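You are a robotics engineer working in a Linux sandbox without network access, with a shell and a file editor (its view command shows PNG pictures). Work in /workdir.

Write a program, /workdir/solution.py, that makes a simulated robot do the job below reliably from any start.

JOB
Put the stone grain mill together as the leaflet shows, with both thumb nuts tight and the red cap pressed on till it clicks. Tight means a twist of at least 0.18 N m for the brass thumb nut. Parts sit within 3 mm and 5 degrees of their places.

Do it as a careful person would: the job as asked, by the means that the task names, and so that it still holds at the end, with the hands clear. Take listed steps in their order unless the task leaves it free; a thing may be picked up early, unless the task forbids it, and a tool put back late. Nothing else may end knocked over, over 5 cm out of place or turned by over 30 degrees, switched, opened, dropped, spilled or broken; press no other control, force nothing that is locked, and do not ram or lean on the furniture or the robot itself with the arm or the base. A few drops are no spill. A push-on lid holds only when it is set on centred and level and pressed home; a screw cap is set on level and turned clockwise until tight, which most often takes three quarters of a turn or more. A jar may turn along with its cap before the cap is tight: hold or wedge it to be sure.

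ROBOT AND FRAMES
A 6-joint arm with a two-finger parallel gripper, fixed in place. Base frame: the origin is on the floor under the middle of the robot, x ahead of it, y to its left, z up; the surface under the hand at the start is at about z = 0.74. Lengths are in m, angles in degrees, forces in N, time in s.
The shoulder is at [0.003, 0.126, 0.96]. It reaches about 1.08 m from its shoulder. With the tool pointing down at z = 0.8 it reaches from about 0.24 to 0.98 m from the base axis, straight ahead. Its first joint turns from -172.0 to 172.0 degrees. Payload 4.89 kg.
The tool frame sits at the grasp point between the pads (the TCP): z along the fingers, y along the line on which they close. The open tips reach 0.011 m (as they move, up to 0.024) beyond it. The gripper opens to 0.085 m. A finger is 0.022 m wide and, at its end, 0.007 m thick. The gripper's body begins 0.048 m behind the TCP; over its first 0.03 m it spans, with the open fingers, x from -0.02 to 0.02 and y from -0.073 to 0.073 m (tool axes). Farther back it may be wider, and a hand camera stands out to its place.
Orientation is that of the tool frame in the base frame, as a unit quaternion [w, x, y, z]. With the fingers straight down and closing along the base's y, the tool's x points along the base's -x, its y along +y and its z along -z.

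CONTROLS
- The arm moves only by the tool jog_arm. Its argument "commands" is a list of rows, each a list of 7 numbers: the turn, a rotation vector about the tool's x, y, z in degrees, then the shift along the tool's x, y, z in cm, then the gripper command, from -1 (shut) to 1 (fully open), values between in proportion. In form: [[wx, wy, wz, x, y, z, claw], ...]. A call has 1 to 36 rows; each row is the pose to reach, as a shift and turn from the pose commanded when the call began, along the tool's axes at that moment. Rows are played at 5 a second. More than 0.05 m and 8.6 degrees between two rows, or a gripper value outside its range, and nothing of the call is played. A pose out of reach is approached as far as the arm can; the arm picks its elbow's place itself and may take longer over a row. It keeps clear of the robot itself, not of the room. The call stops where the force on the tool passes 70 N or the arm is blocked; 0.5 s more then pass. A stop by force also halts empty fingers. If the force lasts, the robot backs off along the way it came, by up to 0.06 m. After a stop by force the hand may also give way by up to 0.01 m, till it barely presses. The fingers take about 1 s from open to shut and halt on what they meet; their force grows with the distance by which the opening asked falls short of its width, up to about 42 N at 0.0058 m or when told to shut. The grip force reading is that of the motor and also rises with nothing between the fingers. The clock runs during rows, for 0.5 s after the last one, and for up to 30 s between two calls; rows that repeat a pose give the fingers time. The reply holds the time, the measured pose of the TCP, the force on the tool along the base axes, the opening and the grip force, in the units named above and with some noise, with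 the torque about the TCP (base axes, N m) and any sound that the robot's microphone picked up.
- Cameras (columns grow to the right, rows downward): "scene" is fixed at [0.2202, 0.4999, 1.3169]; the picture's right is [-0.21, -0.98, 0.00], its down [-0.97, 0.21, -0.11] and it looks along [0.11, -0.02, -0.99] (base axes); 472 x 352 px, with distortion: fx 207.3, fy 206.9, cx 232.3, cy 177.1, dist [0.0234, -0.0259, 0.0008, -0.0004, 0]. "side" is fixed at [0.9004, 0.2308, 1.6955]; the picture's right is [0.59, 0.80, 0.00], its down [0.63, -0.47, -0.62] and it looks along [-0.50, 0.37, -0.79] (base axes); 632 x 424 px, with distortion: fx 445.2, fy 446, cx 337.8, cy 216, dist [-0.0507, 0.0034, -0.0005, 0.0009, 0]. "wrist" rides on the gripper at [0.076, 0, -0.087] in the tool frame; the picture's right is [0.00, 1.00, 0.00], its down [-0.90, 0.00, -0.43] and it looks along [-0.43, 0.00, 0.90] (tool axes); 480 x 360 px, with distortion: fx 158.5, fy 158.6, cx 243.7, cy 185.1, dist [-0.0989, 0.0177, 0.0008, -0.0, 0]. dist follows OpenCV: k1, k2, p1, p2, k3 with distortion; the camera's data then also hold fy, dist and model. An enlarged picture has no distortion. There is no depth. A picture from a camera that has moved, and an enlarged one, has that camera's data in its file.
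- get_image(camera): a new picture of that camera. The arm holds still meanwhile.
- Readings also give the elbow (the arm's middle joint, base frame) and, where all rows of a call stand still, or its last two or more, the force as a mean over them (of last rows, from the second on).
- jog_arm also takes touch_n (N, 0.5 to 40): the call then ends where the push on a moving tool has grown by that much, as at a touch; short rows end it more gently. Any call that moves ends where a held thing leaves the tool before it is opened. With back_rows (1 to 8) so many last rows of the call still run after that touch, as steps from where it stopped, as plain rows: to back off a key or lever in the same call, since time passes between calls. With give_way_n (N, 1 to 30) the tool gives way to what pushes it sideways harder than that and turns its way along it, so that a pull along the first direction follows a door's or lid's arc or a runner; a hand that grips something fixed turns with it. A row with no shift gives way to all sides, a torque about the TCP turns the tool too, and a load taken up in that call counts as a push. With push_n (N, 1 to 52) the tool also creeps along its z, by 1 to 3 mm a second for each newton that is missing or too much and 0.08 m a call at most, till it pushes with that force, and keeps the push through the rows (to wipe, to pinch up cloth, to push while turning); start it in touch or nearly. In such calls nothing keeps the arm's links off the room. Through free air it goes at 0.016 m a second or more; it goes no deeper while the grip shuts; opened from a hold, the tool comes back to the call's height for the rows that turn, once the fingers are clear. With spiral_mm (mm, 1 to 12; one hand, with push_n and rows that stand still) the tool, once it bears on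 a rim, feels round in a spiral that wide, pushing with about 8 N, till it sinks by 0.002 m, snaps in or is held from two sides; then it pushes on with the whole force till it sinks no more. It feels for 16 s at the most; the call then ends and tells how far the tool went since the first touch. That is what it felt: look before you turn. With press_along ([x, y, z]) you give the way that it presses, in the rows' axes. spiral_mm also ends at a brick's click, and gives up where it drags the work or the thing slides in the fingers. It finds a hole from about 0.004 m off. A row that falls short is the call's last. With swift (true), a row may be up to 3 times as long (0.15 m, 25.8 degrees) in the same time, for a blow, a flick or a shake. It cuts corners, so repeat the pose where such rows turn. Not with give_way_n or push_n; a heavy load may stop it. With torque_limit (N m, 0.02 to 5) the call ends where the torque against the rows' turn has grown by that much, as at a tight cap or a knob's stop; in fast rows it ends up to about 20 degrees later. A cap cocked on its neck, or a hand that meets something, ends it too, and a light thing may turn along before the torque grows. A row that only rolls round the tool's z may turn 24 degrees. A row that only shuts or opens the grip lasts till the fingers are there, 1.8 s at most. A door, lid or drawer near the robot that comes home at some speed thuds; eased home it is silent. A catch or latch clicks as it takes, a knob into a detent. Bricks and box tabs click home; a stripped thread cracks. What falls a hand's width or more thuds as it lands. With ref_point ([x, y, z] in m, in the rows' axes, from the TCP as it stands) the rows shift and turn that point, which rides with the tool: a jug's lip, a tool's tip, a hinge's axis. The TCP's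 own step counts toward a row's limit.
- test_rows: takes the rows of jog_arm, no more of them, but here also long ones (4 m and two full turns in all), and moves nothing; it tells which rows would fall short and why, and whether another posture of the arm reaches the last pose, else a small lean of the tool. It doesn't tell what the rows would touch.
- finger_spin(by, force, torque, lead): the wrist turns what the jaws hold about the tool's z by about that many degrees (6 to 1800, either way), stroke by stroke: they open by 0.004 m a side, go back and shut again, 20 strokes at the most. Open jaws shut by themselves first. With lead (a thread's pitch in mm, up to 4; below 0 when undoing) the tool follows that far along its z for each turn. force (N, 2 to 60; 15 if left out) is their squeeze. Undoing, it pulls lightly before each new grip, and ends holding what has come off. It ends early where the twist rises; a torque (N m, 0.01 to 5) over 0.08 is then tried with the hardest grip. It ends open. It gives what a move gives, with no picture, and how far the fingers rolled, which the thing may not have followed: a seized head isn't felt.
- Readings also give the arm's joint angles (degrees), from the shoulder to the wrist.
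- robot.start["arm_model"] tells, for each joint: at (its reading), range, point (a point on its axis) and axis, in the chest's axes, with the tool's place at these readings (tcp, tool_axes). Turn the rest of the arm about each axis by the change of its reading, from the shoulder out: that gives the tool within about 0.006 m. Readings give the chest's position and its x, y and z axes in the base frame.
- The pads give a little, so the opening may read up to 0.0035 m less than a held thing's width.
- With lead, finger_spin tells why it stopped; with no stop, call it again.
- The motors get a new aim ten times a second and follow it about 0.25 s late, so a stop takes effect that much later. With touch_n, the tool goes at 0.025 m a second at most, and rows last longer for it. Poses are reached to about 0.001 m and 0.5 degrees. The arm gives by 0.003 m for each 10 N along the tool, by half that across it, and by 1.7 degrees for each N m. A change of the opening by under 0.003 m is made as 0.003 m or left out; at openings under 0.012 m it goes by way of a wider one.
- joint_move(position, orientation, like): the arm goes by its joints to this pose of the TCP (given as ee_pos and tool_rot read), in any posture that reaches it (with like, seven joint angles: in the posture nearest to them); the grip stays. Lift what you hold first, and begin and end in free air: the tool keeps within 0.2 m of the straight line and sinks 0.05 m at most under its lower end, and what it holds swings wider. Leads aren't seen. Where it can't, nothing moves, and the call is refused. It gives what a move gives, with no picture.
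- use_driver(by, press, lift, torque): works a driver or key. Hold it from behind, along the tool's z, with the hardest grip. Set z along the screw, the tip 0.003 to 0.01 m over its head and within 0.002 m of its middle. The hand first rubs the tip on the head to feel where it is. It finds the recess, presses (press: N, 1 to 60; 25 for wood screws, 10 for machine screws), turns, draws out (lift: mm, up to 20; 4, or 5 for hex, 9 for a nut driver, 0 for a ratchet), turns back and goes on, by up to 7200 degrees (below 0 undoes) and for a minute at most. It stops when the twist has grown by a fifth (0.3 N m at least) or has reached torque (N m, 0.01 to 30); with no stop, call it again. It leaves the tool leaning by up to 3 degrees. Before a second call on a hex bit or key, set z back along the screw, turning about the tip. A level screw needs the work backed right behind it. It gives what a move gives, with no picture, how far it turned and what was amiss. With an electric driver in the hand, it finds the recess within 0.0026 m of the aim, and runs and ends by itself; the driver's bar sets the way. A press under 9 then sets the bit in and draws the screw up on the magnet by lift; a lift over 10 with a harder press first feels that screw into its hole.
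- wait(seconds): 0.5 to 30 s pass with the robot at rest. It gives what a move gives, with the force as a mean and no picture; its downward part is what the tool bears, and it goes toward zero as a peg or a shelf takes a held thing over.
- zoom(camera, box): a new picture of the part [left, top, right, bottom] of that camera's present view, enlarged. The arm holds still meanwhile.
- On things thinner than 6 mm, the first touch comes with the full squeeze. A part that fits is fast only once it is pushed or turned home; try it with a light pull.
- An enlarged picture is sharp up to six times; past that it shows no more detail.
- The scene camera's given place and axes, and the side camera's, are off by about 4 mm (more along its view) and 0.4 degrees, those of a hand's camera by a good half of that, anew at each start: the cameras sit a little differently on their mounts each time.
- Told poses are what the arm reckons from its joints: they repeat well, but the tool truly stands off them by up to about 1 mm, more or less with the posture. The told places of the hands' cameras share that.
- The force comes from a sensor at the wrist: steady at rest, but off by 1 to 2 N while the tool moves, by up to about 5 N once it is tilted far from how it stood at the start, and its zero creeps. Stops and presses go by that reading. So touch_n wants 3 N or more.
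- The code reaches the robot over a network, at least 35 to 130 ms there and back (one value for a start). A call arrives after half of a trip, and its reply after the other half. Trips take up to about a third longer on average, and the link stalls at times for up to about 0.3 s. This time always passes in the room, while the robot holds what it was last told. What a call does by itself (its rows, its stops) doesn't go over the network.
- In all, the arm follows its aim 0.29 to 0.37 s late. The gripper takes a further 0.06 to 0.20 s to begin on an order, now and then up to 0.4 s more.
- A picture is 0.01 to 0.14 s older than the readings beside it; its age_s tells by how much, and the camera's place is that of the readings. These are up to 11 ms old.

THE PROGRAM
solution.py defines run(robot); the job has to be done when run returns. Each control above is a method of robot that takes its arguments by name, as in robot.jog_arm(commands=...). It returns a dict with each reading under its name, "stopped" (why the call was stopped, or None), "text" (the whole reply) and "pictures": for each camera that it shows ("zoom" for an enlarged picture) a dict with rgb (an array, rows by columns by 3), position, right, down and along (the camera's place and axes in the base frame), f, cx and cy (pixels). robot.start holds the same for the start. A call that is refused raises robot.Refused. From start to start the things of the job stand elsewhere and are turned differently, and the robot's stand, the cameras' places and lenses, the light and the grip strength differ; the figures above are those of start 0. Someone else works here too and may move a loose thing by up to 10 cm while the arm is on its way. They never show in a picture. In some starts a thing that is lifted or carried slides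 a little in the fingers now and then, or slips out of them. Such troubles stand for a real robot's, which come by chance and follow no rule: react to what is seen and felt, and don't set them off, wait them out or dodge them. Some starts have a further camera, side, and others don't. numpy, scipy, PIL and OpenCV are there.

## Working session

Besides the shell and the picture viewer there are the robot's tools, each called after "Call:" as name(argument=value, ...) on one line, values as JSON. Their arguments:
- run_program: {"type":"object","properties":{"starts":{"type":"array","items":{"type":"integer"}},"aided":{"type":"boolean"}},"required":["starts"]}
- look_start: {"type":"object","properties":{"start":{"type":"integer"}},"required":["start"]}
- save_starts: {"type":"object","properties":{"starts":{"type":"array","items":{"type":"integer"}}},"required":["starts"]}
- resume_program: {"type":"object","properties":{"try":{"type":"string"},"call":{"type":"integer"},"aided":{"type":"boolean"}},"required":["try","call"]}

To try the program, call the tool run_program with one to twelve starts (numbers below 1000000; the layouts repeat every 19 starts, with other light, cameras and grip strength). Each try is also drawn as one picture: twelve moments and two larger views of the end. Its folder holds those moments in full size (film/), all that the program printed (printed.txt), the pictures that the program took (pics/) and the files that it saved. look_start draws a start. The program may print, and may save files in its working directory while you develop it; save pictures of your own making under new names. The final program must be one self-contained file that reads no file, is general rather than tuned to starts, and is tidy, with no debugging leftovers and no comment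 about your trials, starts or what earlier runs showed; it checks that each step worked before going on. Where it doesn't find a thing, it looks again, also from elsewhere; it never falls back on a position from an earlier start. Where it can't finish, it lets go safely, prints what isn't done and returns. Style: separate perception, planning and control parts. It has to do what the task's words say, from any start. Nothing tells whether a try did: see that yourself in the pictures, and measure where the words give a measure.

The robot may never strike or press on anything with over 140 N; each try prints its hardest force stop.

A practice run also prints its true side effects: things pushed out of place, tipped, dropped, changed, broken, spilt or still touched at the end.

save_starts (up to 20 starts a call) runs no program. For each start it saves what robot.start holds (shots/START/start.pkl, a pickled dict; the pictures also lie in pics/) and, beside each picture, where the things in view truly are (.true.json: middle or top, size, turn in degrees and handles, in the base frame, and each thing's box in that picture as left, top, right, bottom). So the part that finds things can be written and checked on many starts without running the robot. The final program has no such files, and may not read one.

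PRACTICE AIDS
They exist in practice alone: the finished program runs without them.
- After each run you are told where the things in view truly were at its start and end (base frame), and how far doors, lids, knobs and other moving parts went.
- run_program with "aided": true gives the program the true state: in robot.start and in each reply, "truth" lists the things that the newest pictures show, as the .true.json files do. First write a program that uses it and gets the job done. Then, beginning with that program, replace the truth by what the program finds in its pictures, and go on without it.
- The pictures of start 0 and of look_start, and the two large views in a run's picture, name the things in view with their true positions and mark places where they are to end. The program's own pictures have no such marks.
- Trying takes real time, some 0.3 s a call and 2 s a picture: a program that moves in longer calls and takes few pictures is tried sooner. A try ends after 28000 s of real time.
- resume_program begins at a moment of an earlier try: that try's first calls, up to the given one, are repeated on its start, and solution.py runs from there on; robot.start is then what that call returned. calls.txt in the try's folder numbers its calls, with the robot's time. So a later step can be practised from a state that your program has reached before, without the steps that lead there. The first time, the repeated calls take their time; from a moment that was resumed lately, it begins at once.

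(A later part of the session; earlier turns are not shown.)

View /workdir/m1.png

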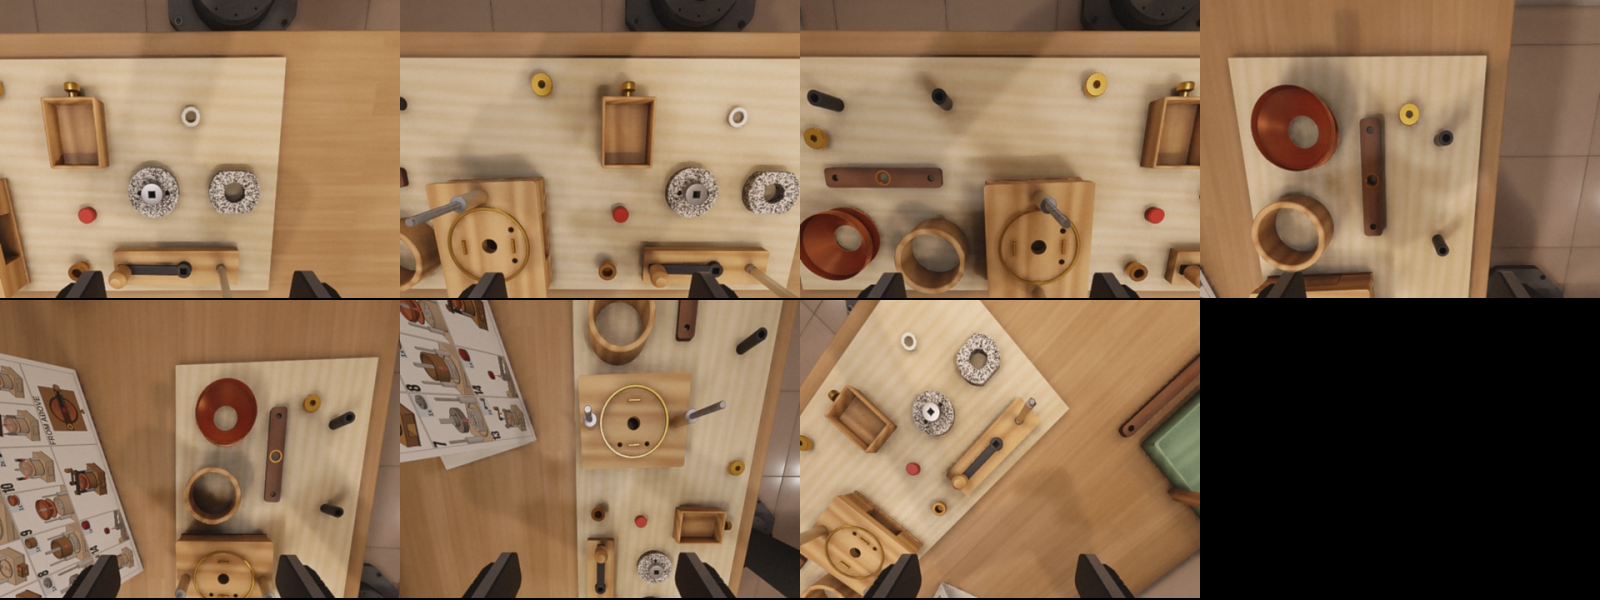

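```bash
cd /workdir && ls -la . src dev runs && wc -l src/*.py
```

```text
.:
total 6524
drwxr-xr-x  8 agent agent    4096 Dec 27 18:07 .
drwxr-xr-x 22 root  root     4096 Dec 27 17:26 ..
-rw-r--r--  1 agent agent   31103 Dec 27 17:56 all_truth.txt
drwxr-xr-x  2 agent agent    4096 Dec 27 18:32 dev
-rw-r--r--  1 agent agent 1169094 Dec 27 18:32 m1.png
-rw-r--r--  1 agent agent 2687607 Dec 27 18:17 m2.png
-rw-r--r--  1 agent agent 2697641 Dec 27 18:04 m3.png
drwxr-xr-x  2 agent agent    4096 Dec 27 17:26 pics
drwxr-xr-x 37 agent agent    4096 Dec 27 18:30 runs
drwxr-xr-x 21 agent agent    4096 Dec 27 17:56 shots
-rw-r--r--  1 agent agent   47277 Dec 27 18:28 solution.py
drwxr-xr-x  2 agent agent    4096 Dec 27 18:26 src
drwxr-xr-x  3 agent agent    4096 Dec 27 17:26 start0

dev:
total 140
drwxr-xr-x 2 agent agent  4096 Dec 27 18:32 .
drwxr-xr-x 8 agent agent  4096 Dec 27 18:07 ..
-rw-r--r-- 1 agent agent  1907 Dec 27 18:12 alib.py
-rw-r--r-- 1 agent agent  1483 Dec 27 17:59 base.py
-rwxr-xr-x 1 agent agent   178 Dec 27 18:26 build.sh
-rw-r--r-- 1 agent agent   278 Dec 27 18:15 cal2.pkl
-rw-r--r-- 1 agent agent   440 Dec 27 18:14 cal4.pkl
-rw-r--r-- 1 agent agent 10815 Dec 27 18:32 cal_all.pkl
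-rw-r--r-- 1 agent agent  2542 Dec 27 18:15 dims.py
-rw-r--r-- 1 agent agent  1734 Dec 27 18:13 fit0.py
-rw-r--r-- 1 agent agent  3253 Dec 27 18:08 kin.py
-rw-r--r-- 1 agent agent   883 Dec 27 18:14 lib.py
-rw-r--r-- 1 agent agent   767 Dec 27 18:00 mosaic.py
-rw-r--r-- 1 agent agent  2394 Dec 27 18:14 old_b_models.py
-rw-r--r-- 1 agent agent   691 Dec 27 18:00 sheet.py
-rw-r--r-- 1 agent agent   920 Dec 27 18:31 surveys.py
-rw-r--r-- 1 agent agent   814 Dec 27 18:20 t_board.py
-rw-r--r-- 1 agent agent   747 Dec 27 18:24 t_board2.py
-rw-r--r-- 1 agent agent  1119 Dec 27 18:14 t_cal.py
-rw-r--r-- 1 agent agent  4379 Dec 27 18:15 t_dims1.py
-rw-r--r-- 1 agent agent  2259 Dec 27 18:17 t_dims2.py
-rw-r--r-- 1 agent agent   871 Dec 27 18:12 t_hand.py
-rw-r--r-- 1 agent agent   613 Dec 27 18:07 t_kin.py
-rw-r--r-- 1 agent agent  1177 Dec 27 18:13 t_ortho.py
-rw-r--r-- 1 agent agent  1508 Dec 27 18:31 t_paint.py
-rw-r--r-- 1 agent agent   579 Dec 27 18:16 t_show.py
-rw-r--r-- 1 agent agent   416 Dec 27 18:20 truths.py
-rw-r--r-- 1 agent agent  1178 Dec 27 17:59 x1.py
-rw-r--r-- 1 agent agent  2431 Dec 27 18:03 x2.py
-rw-r--r-- 1 agent agent  4066 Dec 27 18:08 x3.py
-rw-r--r-- 1 agent agent  1695 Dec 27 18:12 x4.py
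-rw-r--r-- 1 agent agent  2172 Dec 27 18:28 x5.py

runs:
total 148
drwxr-xr-x 37 agent agent 4096 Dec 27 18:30 .
drwxr-xr-x  8 agent agent 4096 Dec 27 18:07 ..
drwxr-xr-x  4 agent agent 4096 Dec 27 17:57 002_start0
drwxr-xr-x  4 agent agent 4096 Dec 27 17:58 003_start0
drwxr-xr-x  4 agent agent 4096 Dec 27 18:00 004_start0
drwxr-xr-x  4 agent agent 4096 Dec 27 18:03 005_start0
drwxr-xr-x  4 agent agent 4096 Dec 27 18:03 005_start1
drwxr-xr-x  4 agent agent 4096 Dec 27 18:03 005_start13
drwxr-xr-x  4 agent agent 4096 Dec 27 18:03 005_start2
drwxr-xr-x  4 agent agent 4096 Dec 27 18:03 005_start4
drwxr-xr-x  4 agent agent 4096 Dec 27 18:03 005_start6
drwxr-xr-x  4 agent agent 4096 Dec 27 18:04 006_start13
drwxr-xr-x  4 agent agent 4096 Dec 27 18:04 006_start2
drwxr-xr-x  4 agent agent 4096 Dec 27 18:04 006_start4
drwxr-xr-x  4 agent agent 4096 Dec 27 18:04 006_start6
drwxr-xr-x  4 agent agent 4096 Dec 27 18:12 007_start4
drwxr-xr-x  4 agent agent 4096 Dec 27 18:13 008_start0
drwxr-xr-x  4 agent agent 4096 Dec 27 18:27 009_start7
drwxr-xr-x  4 agent agent 4096 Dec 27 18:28 010_start10
drwxr-xr-x  4 agent agent 4096 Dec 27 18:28 010_start11
drwxr-xr-x  4 agent agent 4096 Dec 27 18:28 010_start7
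drwxr-xr-x  4 agent agent 4096 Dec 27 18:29 011_start19
drwxr-xr-x  4 agent agent 4096 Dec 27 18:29 011_start20
drwxr-xr-x  4 agent agent 4096 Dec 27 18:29 011_start21
drwxr-xr-x  4 agent agent 4096 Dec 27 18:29 011_start22
drwxr-xr-x  4 agent agent 4096 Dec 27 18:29 011_start23
drwxr-xr-x  4 agent agent 4096 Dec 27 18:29 011_start24
drwxr-xr-x  4 agent agent 4096 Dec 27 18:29 011_start25
drwxr-xr-x  4 agent agent 4096 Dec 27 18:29 011_start27
drwxr-xr-x  4 agent agent 4096 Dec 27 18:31 012_start28
drwxr-xr-x  4 agent agent 4096 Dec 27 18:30 012_start31
drwxr-xr-x  4 agent agent 4096 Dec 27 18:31 012_start32
drwxr-xr-x  4 agent agent 4096 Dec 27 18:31 012_start33
drwxr-xr-x  4 agent agent 4096 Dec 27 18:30 012_start34
drwxr-xr-x  4 agent agent 4096 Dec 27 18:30 012_start35
drwxr-xr-x  4 agent agent 4096 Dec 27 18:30 012_start36
drwxr-xr-x  4 agent agent 4096 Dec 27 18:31 012_start37

src:
total 64
drwxr-xr-x 2 agent agent  4096 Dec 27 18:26 .
drwxr-xr-x 8 agent agent  4096 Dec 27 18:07 ..
-rw-r--r-- 1 agent agent   282 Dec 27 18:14 0_head.py
-rw-r--r-- 1 agent agent  8171 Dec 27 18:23 a_geometry.py
-rw-r--r-- 1 agent agent 10166 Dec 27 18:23 b_shapes.py
-rw-r--r-- 1 agent agent 10552 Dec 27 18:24 c_vision.py
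-rw-r--r-- 1 agent agent  7045 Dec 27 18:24 d_search.py
-rw-r--r-- 1 agent agent  5924 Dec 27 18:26 f_kinematics.py
-rw-r--r-- 1 agent agent  2965 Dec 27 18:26 h_arm.py
    9 src/0_head.py
  196 src/a_geometry.py
  176 src/b_shapes.py
  209 src/c_vision.py
  133 src/d_search.py
  112 src/f_kinematics.py
   66 src/h_arm.py
  901 total
```

```bash
cd /workdir && cat src/0_head.py src/a_geometry.py src/b_shapes.py
```

```text
"""Puts the stone grain mill together, step by step as its leaflet shows."""
from functools import cached_property, lru_cache

import cv2
import numpy as np
from numpy.linalg import inv, norm
from scipy.ndimage import gaussian_filter1d
from scipy.spatial.transform import Rotation

# ======================================================================================
# Geometry: poses and simple solids
# ======================================================================================

MM = 1e-3
DEGREE = np.pi / 180
UP = np.array([0.0, 0.0, 1.0])
SAME = np.eye(4)


def shift(x=0.0, y=0.0, z=0.0):
    pose = np.eye(4)
    pose[:3, 3] = x, y, z
    return pose


def nudge(step):
    """The pose given by three shifts (m) and a rotation vector (rad)."""
    pose = shift(*step[:3])
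    pose[:3, :3] = cv2.Rodrigues(np.array(step[3:], float))[0]
    return pose


def turn(axis, degrees):
    return nudge(np.eye(6)[3 + "xyz".index(axis)] * degrees * DEGREE)


def about(point, change):
    """A change of pose, made about the given point instead of the origin."""
    return shift(*point) @ change @ shift(*np.negative(point))


def step_between(first, second):
    """Shift (m) and rotation vector (rad) that lead from one pose to another, in the axes of the first."""
    change = inv(first) @ second
    return np.r_[change[:3, 3], Rotation.from_matrix(change[:3, :3]).as_rotvec()]


def straight(first, last, gap, degrees=7.0):
    """Poses on the straight way from one pose to another, without the first."""
    step = step_between(first, last)
    count = int(max(norm(step[:3]) / gap, norm(step[3:]) / (degrees * DEGREE))) + 1
    return [first @ nudge(step * (index + 1) / count) for index in range(count)]


def carry(pose, points):
    """Points, given in the frame of a pose (or of a stack of poses), in the frame outside it."""
    offset = pose[:3, 3] if pose.ndim == 2 else pose[:, None, :3, 3]
    return points @ np.swapaxes(pose[..., :3, :3], -1, -2) + offset


def unit(vectors):
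    return vectors / np.maximum(norm(vectors, axis=-1, keepdims=True), 1e-12)


def heading(pose):
    return np.arctan2(pose[1, 0], pose[0, 0]) / DEGREE


def angle_between(first, second):
    return np.arccos(np.clip(unit(first) @ unit(second), -1, 1)) / DEGREE


def spaced(first, last, gap):
    """Evenly spread values from first to last, no further apart than the gap."""
    return np.linspace(first, last, int(np.ceil(norm(np.subtract(last, first)) / gap - 1e-9)) + 1)


def grid(*axes):
    return np.stack(np.meshgrid(*axes), -1).reshape(-1, len(axes))


def within_slab(starts, rays, low, high):
    """From where to where (0 to 1) each ray lies between two bounds."""
    rays = np.where(np.abs(rays) < 1e-9, 1e-9, rays)
    first, second = (low - starts) / rays, (high - starts) / rays
    return np.maximum(np.minimum(first, second), 0), np.minimum(np.maximum(first, second), 1)


class Block:
    """A box, given by its spans along x, y and z in mm."""

    def __init__(self, x, y, z, at=SAME, paint=None):
        spans = np.array([x, y, z], float) * MM
        self.at, self.paint = at @ shift(*spans.mean(axis=1)), paint
        self.back = inv(self.at)
        self.half = np.ptp(spans, axis=1) / 2

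    def distance(self, points):
        over = np.abs(carry(self.back, points)) - self.half
        return norm(np.maximum(over, 0), axis=-1) + np.minimum(over.max(axis=-1), 0)

    def crosses(self, starts, ends, slack):
        """Which segments go deeper into the box than the slack."""
        starts, ends = carry(self.back, starts), carry(self.back, ends)
        enter, leave = within_slab(starts, ends - starts, slack - self.half, self.half - slack)
        return enter.max(axis=1) < leave.min(axis=1)

    def skin(self, gap):
        points = grid(*[spaced(-half, half, gap) for half in self.half])
        return carry(self.at, points[(np.abs(points) > self.half - 1e-9).any(axis=1)])


class Round:
    """A rod, tube or funnel along z, in mm; a radius is one value or a pair for the lower and upper end."""

    def __init__(self, z, outer, inner=0.0, at=SAME, paint=None):
        self.z = np.array(z, float) * MM
        self.outer = np.broadcast_to(outer, 2) * MM
        self.inner = np.broadcast_to(inner, 2) * MM
        self.at, self.back, self.paint = at, inv(at), paint
        self.flare = np.diff(self.outer)[0] / np.diff(self.z)[0]

    def distance(self, points):
        local = carry(self.back, points)
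        radius, height = np.hypot(local[..., 0], local[..., 1]), local[..., 2]
        across = radius - np.interp(height, self.z, self.outer)
        if self.inner.any():
            across = np.maximum(across, np.interp(height, self.z, self.inner) - radius)
        across /= np.hypot(1, self.flare)
        along = np.maximum(self.z[0] - height, height - self.z[1])
        return np.hypot(np.maximum(across, 0), np.maximum(along, 0)) + np.minimum(np.maximum(across, along), 0)

    def crosses(self, starts, ends, slack):
        """Which segments go deeper into the wall than the slack."""
        starts = carry(self.back, starts)
        rays = carry(self.back, ends) - starts
        enter, leave = within_slab(starts[:, 2], rays[:, 2], self.z[0] + slack, self.z[1] - slack)

        def beyond(share, radii):
            x, y, z = (starts + share[:, None] * rays).T
            return np.hypot(x, y) - np.interp(z, self.z, radii)

        speed = np.hypot(rays[:, 0], rays[:, 1]) + 1e-9
        nearest = -np.sum(starts[:, :2] * rays[:, :2], axis=1) / speed ** 2
        slope = np.clip(self.flare * rays[:, 2] / speed, -0.999999, 0.999999)
        deepest = nearest + beyond(nearest, (0, 0)) * slope / np.sqrt(1 - slope ** 2) / speed
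        hits = (enter < leave) & (beyond(np.clip(deepest, enter, leave), self.outer) < -slack)
        if self.inner.any():
            hits &= np.maximum(beyond(enter, self.inner), beyond(leave, self.inner)) > slack
        return hits

    def skin(self, gap):
        corners = np.c_[np.r_[self.inner[0], self.outer, self.inner[::-1]], self.z[[0, 0, 1, 1, 0]]]
        sides = zip(corners, corners[1:] if self.inner.any() else corners[1:4])
        rings = []
        for radius, height in np.vstack([spaced(first, last, gap)[:-1] for first, last in sides]):
            angles = spaced(0, 2 * np.pi, min(gap / (radius + 1e-9), np.pi / 4))[:-1]
            rings.append(np.c_[radius * np.cos(angles), radius * np.sin(angles), np.full(len(angles), height)])
        return carry(self.at, np.vstack(rings))


def strut(first, last, width, thick):
    """A block between two points (mm) that lie in the y-z plane or, with the same y, in the x-z plane."""
    along = np.subtract(last, first, dtype=float)
    across = np.array([1.0, 0, 0] if along[1] else [0, 1.0, 0])
    at = shift(*np.multiply(first, MM))
    at[:3, :3] = np.c_[across, np.cross(unit(along), across), unit(along)]
    return Block((-width / 2, width / 2), (-thick / 2, thick / 2), (0, norm(along)), at)


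class Body:
    """Solids that move as one."""

    def __init__(self, solids):
        self.solids = solids
        corners = np.vstack([solid.skin(1.0) for solid in solids])
        self.low, self.high = corners.min(axis=0), corners.max(axis=0)
        self.middle = (self.low + self.high) / 2
        self.radius = norm(corners - self.middle, axis=1).max()

    @lru_cache(maxsize=200)
    def skin(self, gap):
        points = np.vstack([solid.skin(gap) for solid in self.solids])
        return points[self.distance(points) > -0.5 * MM]

    def distance(self, points, matters=0.03):
        """Distance to the body, negative inside; beyond `matters` only a lower bound."""
        over = np.maximum(np.abs(points - self.middle) - (self.high - self.middle), 0)
        result = np.sqrt(np.einsum("...i,...i", over, over))
        near = result < matters
        if near.any():
            result[near] = np.min([solid.distance(points[near]) for solid in self.solids], axis=0)
        return result

    def hides(self, points, eye):
        """Which of the points the body hides from the eye."""
        rays = unit(eye - points)
        near = norm(np.cross(self.middle - points, rays), axis=1) < self.radius
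        hidden = np.zeros(len(points), bool)
        if near.any():
            starts = points[near] + 1.2 * MM * rays[near]
            hidden[near] = np.any([solid.crosses(starts, eye, 0.2 * MM) for solid in self.solids], axis=0)
        return hidden


# ======================================================================================
# Shapes, in mm: the hand, the workplace, and the mill's parts as they stand when fitted
# ======================================================================================

OPEN = 85 * MM
PAD_HALF_WIDTH = 11 * MM
CAMERA_IN_HAND = np.array([76, 0, -87]) * MM


def tip_reach(width):
    """How far the fingertips reach beyond the TCP at an opening; they swing on links."""
    return np.sqrt((57.5 * MM) ** 2 - (width / 2 - 5.7 * MM) ** 2) - 33 * MM


@lru_cache(maxsize=60)
def _hand(width):
    gap, tip = width / 2, tip_reach(width * MM) / MM
    solids = []
    for side in (1, -1):
        joint, knuckle = (0, side * (gap + 25.5), tip - 51), (0, side * (55 + width / 7.5), -66)
        solids += [Block((-11, 11), (side * gap, side * (gap + 7.5)), (tip - 37.5, tip)),
                   strut((0, side * (gap + 8), tip - 33), joint, 27, 13),
                   strut((0, side * (gap + 7.5), tip - 40), (0, side * 13, -80), 39, 12),
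                   strut(joint, knuckle, 27, 14), strut(knuckle, (0, side * 30, -84), 27, 16)]
    lens = shift(*CAMERA_IN_HAND) @ turn("y", -25.5)
    return Body(solids + [Block((-20, 20), (-40, 40), (-100, -63)), Round((-100, -78), (38, 26)),
                          Round((-200, -100), 40), Block((-46, -20), (-15, 15), (-125, -80)),
                          strut((37, 0, -122), (72, 0, -104), 14, 12), Block((-13, 13), (-13, 13), (-26, -1), lens)])


def hand_body(width):
    """The gripper and its camera in the tool frame, at an opening."""
    return _hand(min(round(width / MM), 85))


def circle(radius, z, x=0.0, y=0.0, arc=(0, 360), at=SAME):
    """Points and tangents along a round edge."""
    count = int(np.clip((arc[1] - arc[0]) * DEGREE * radius / 1.5, 20, 90))
    angles = np.linspace(*arc, count, endpoint=False) * DEGREE
    cos, sin, zero = np.cos(angles), np.sin(angles), np.zeros(count)
    points = carry(at, np.c_[x + radius * cos, y + radius * sin, z + zero] * MM)
    return points, np.c_[-sin, cos, zero] @ at[:3, :3].T


def line(first, last, at=SAME):
    """Points and tangents along a straight edge."""
    first, last = carry(at, np.array([first, last]) * MM)
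    count = int(np.clip(norm(last - first) / (1.5 * MM), 6, 30))
    shares = (np.arange(count)[:, None] + 1) / (count + 1)
    return first + shares * (last - first), np.tile(unit(last - first), (count, 1))


def rectangle(x, y, z, corner=0.0, at=SAME):
    """The four straight edges of a rectangle, short of its rounded corners."""
    return ([line((x[0] + corner, side, z), (x[1] - corner, side, z), at) for side in y] +
            [line((side, y[0] + corner, z), (side, y[1] - corner, z), at) for side in x])


def square(half, z):
    return rectangle((-half, half), (-half, half), z)


def lying(height, roll=90):
    """The rest of a part that lies on its side, its origin that high above the ground."""
    return shift(z=height * MM) @ turn("x", roll)


class Model:
    """A shape: its solids, the edges that show in pictures, and the round solids whose flanks show.

    It looks the same after a turn by `period` degrees about its z (0: after any turn).
    `rests` are the poses in which it may stand or lie on level ground.
    """

    def __init__(self, name, solids, edges, flanks=(), period=360, rests=(SAME,)):
        self.name, self.body, self.edges = name, Body(solids), edges
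        self.flanks, self.period, self.rests = [solids[index] for index in flanks], period, rests
        self.height = self.body.high[2]

    def edges_from(self, eye):
        """All edge points and tangents as they lie for an eye at the given place."""
        edges = list(self.edges)
        for solid in self.flanks:
            x, y, z = carry(solid.back, eye)
            cosine = (solid.outer[0] + solid.flare * (z - solid.z[0])) / (np.hypot(x, y) + 1e-9)
            for side in (-1, 1) if abs(cosine) < 0.7 else ():
                angle = np.arctan2(y, x) + side * np.arccos(cosine)
                ends = np.c_[solid.outer * np.cos(angle), solid.outer * np.sin(angle), solid.z]
                edges.append(line(*ends / MM, solid.at))
        return np.vstack([edge[0] for edge in edges]), np.vstack([edge[1] for edge in edges])

    def turned(self, pose, step=10):
        """All poses in which the shape lies just as in the given one."""
        return [pose @ turn("z", angle) for angle in range(0, 360, self.period or step)]


POSTS = (68, -68)
PLATE, SHOULDER, POST_TOP = 61, 121, 198
KNOB_AXIS = shift(z=18.5 * MM) @ turn("x", 90)
CRANK_KNOB = shift(89 * MM)
SHEET = turn("x", 50)

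BOARD = Model("board", [Block((-419, 419), (-169, 169), (-12, 0), paint="board")],
              rectangle((-419, 419), (-169, 169), 0), period=180)
LEAFLET = Model("leaflet", [Block((-210, 210), (0, 340), (-4, 0), SHEET, "paper"), Block((-210, 210), (0, 240), (-4, 0))],
                rectangle((-210, 210), (0, 340), 0, at=SHEET))
HOLDER = Model("holder", [Block((-27, 163), (-28, 28), (0, 20), paint="beech")],
               [*rectangle((-27, 163), (-28, 28), 20, 3), circle(7.8, 20), circle(12, 20, 56.2)])
STAND = Model(
    "stand",
    [*[Round(z, radius, at=shift(x * MM)) for x in POSTS
       for z, radius in (((PLATE, SHOULDER), 8.9), ((SHOULDER, POST_TOP - 1), 4))],
     Block((-85, 85), (-70, 70), (45.2, PLATE), paint="beech"), Block((-85, 85), (-70, 70), (0, 5.6)),
     Block((-83, -35.1), (-68.2, 68.2), (0, 46)), Block((35.1, 83), (-68.2, 68.2), (0, 46)),
     Block((-36, 36), (19, 68.2), (0, 46)), Round((PLATE, PLATE + 3.5), 53.9, 50.3),
     Block((-10, 10), (30.5, 36), (PLATE, PLATE + 4)), Block((-10, 10), (-36, -30.5), (PLATE, PLATE + 4))],
    [*rectangle((-85, 85), (-70, 70), PLATE, 6), circle(10.3, PLATE), circle(53.9, PLATE), circle(50.3, PLATE),
     circle(3.9, PLATE, 22, -31.55), circle(3.9, PLATE, -22, -31.55),
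     *[circle(radius, z, x) for x in POSTS for radius, z in ((8.9, SHOULDER), (3, POST_TOP))],
     *[line((x, -68.2, 5.6), (x, -68.2, 45.2)) for x in (35.1, -35.1)],
     *[line((-35, -70, z), (35, -70, z)) for z in (5.6, 45.2)]],
    flanks=range(4))
DRAWER = Model(
    "flour catcher",
    [Round((53.6, 62), 9.2, at=KNOB_AXIS, paint="brass"), Round((43, 53.6), 5, at=KNOB_AXIS),
     Block((-33.7, 33.7), (-43.2, 43.2), (0, 3), paint="beech"),
     *[Block((side * 30.3, side * 33.7), (-43.2, 43.2), (0, 36)) for side in (1, -1)],
     *[Block((-33.7, 33.7), (side * 39.8, side * 43.2), (0, 36)) for side in (1, -1)]],
    [*rectangle((-33.7, 33.7), (-43.2, 43.2), 36, 3), *rectangle((-30.3, 30.3), (-39.8, 39.8), 36, 1),
     *rectangle((-33.7, 33.7), (-43.2, 43.2), 0, 3), circle(9.2, 53.6, at=KNOB_AXIS), circle(9.2, 61.4, at=KNOB_AXIS)],
    flanks=(0, 1))
BUSH = Model("bronze bush", [Round((14, 26), 14, 7.3, paint="bronze"), Round((0, 14), 9.8, paint="bronze")],
             [circle(14, 25.5), circle(8.3, 26), circle(14, 14)], flanks=(0, 1), period=0)
BED = Model(
    "bed stone",
    [Round((0, 20), 29.8, 14.6, paint="stone"), *[Round((0, 20), 5.8, at=turn("z", angle) @ shift(30 * MM))
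                                                  for side in (0, 180) for angle in range(side - 48, side + 49, 12)]],
    [circle(14.6, 20), *[edge for z in (0, 20) for side in (1, -1) for edge in
                         (circle(35.8, z, arc=(side * 90 + 36, side * 90 + 144)),
                          line((-19, side * 29.8, z), (19, side * 29.8, z)))]],
    period=180)
SPINDLE = Model(
    "spindle", [Round((159, 167), 3.5), Round((0, 22), 7), Block((-4.9, 4.9), (-4.9, 4.9), (22, 159), paint="steel")],
    [circle(3.5, 166.7), circle(7, 21), *square(4.8, 159),
     *[line((x, y, z), (x, y, z + 66)) for x in (4.8, -4.8) for y in (4.8, -4.8) for z in (26, 92)]],
    flanks=(0,), period=90)
RING = Model("white ring", [Round((0, 9), 12.4, 7.5, paint="white")],
             [circle(12.4, 8.7), circle(7.6, 9), circle(12.4, 0.3)], flanks=(0,), period=0)
RUNNER = Model("runner stone", [Round((0, 18), 35.8, 5.2, paint="stone"), Round((18, 32), 14.6, 5.2, paint="steel")],
               [circle(35.8, 18), circle(35.8, 0), circle(14.6, 32), *square(5.2, 32),
                circle(3.8, 18, 19.4), circle(3.8, 18, -19.4)], flanks=(0, 1), period=180)
CASING = Model("casing", [Round((0, 58), 49, 40.5, paint="beech")],
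               [circle(49, 56), circle(40.5, 56.5), circle(49, 0)], flanks=(0,), period=0)
HOPPER = Model("hopper", [Round((38, 52), 50, 48, paint="copper"), Round((8, 38), (22, 50), (20, 48), paint="copper"),
                          Round((5, 8), 48.4, 20), Round((0, 5), 40, 38)],
               [circle(50, 52), circle(50, 38), circle(48.4, 8), circle(20, 8)], flanks=(0,), period=0)
SLEEVE = Model("sleeve", [Round((0, 50), 8.9, 4.6, paint="black")],
               [circle(8.9, 49.5), circle(4.6, 50), circle(8.9, 0.5)], flanks=(0,), period=0)
BRIDGE = Model("bridge bar", [Block((-83, 83), (-14, 14), (0, 12), paint="walnut")],
               [*rectangle((-83, 83), (-14, 14), 11.5, 4), *rectangle((-83, 83), (-14, 14), 0.5, 4),
                *[circle(4.7, 12, x) for x in POSTS], circle(7.2, 12)], period=180)
NUT = Model("thumb nut", [Round((4, 15), 13.8, 4.4, paint="brass"), Round((0, 4), 10, 4.4)],
            [circle(13.8, 14.5), circle(4.4, 15), circle(13.8, 4)], flanks=(0,), period=0)
CRANK = Model(
    "crank",
    [Round((0, 28), 11.2, 5.2, paint="black"), Round((28, 34), (7, 12.55), at=CRANK_KNOB),
     Round((34, 62), 12.55, at=CRANK_KNOB, paint="beech"), Round((62, 69.5), (12.55, 7), at=CRANK_KNOB, paint="beech"),
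     Block((9, 99.7), (-6.4, 6.4), (21, 27.3), paint="black")],
    [circle(11.2, 0), circle(11.2, 27.8, arc=(40, 320)), *square(5.25, 27.8), *square(5.25, 0), circle(7, 69.4, 89),
     *[line((13, y, z), (98, y, z)) for y in (6.4, -6.4) for z in (21, 27.3)],
     *[line((99.7, -6.4, z), (99.7, 6.4, z)) for z in (21, 27.3)]],
    flanks=range(4), rests=(SAME, lying(11.1, 87.4), lying(11.1, -87.4)))
CAP = Model("red cap", [Round((0, 12.6), 11.9, paint="red"), Round((12.6, 15), (11.9, 10), paint="red")],
            [circle(11.9, 12.6), circle(10, 15), circle(11.9, 0)], flanks=(0,), period=0)
```

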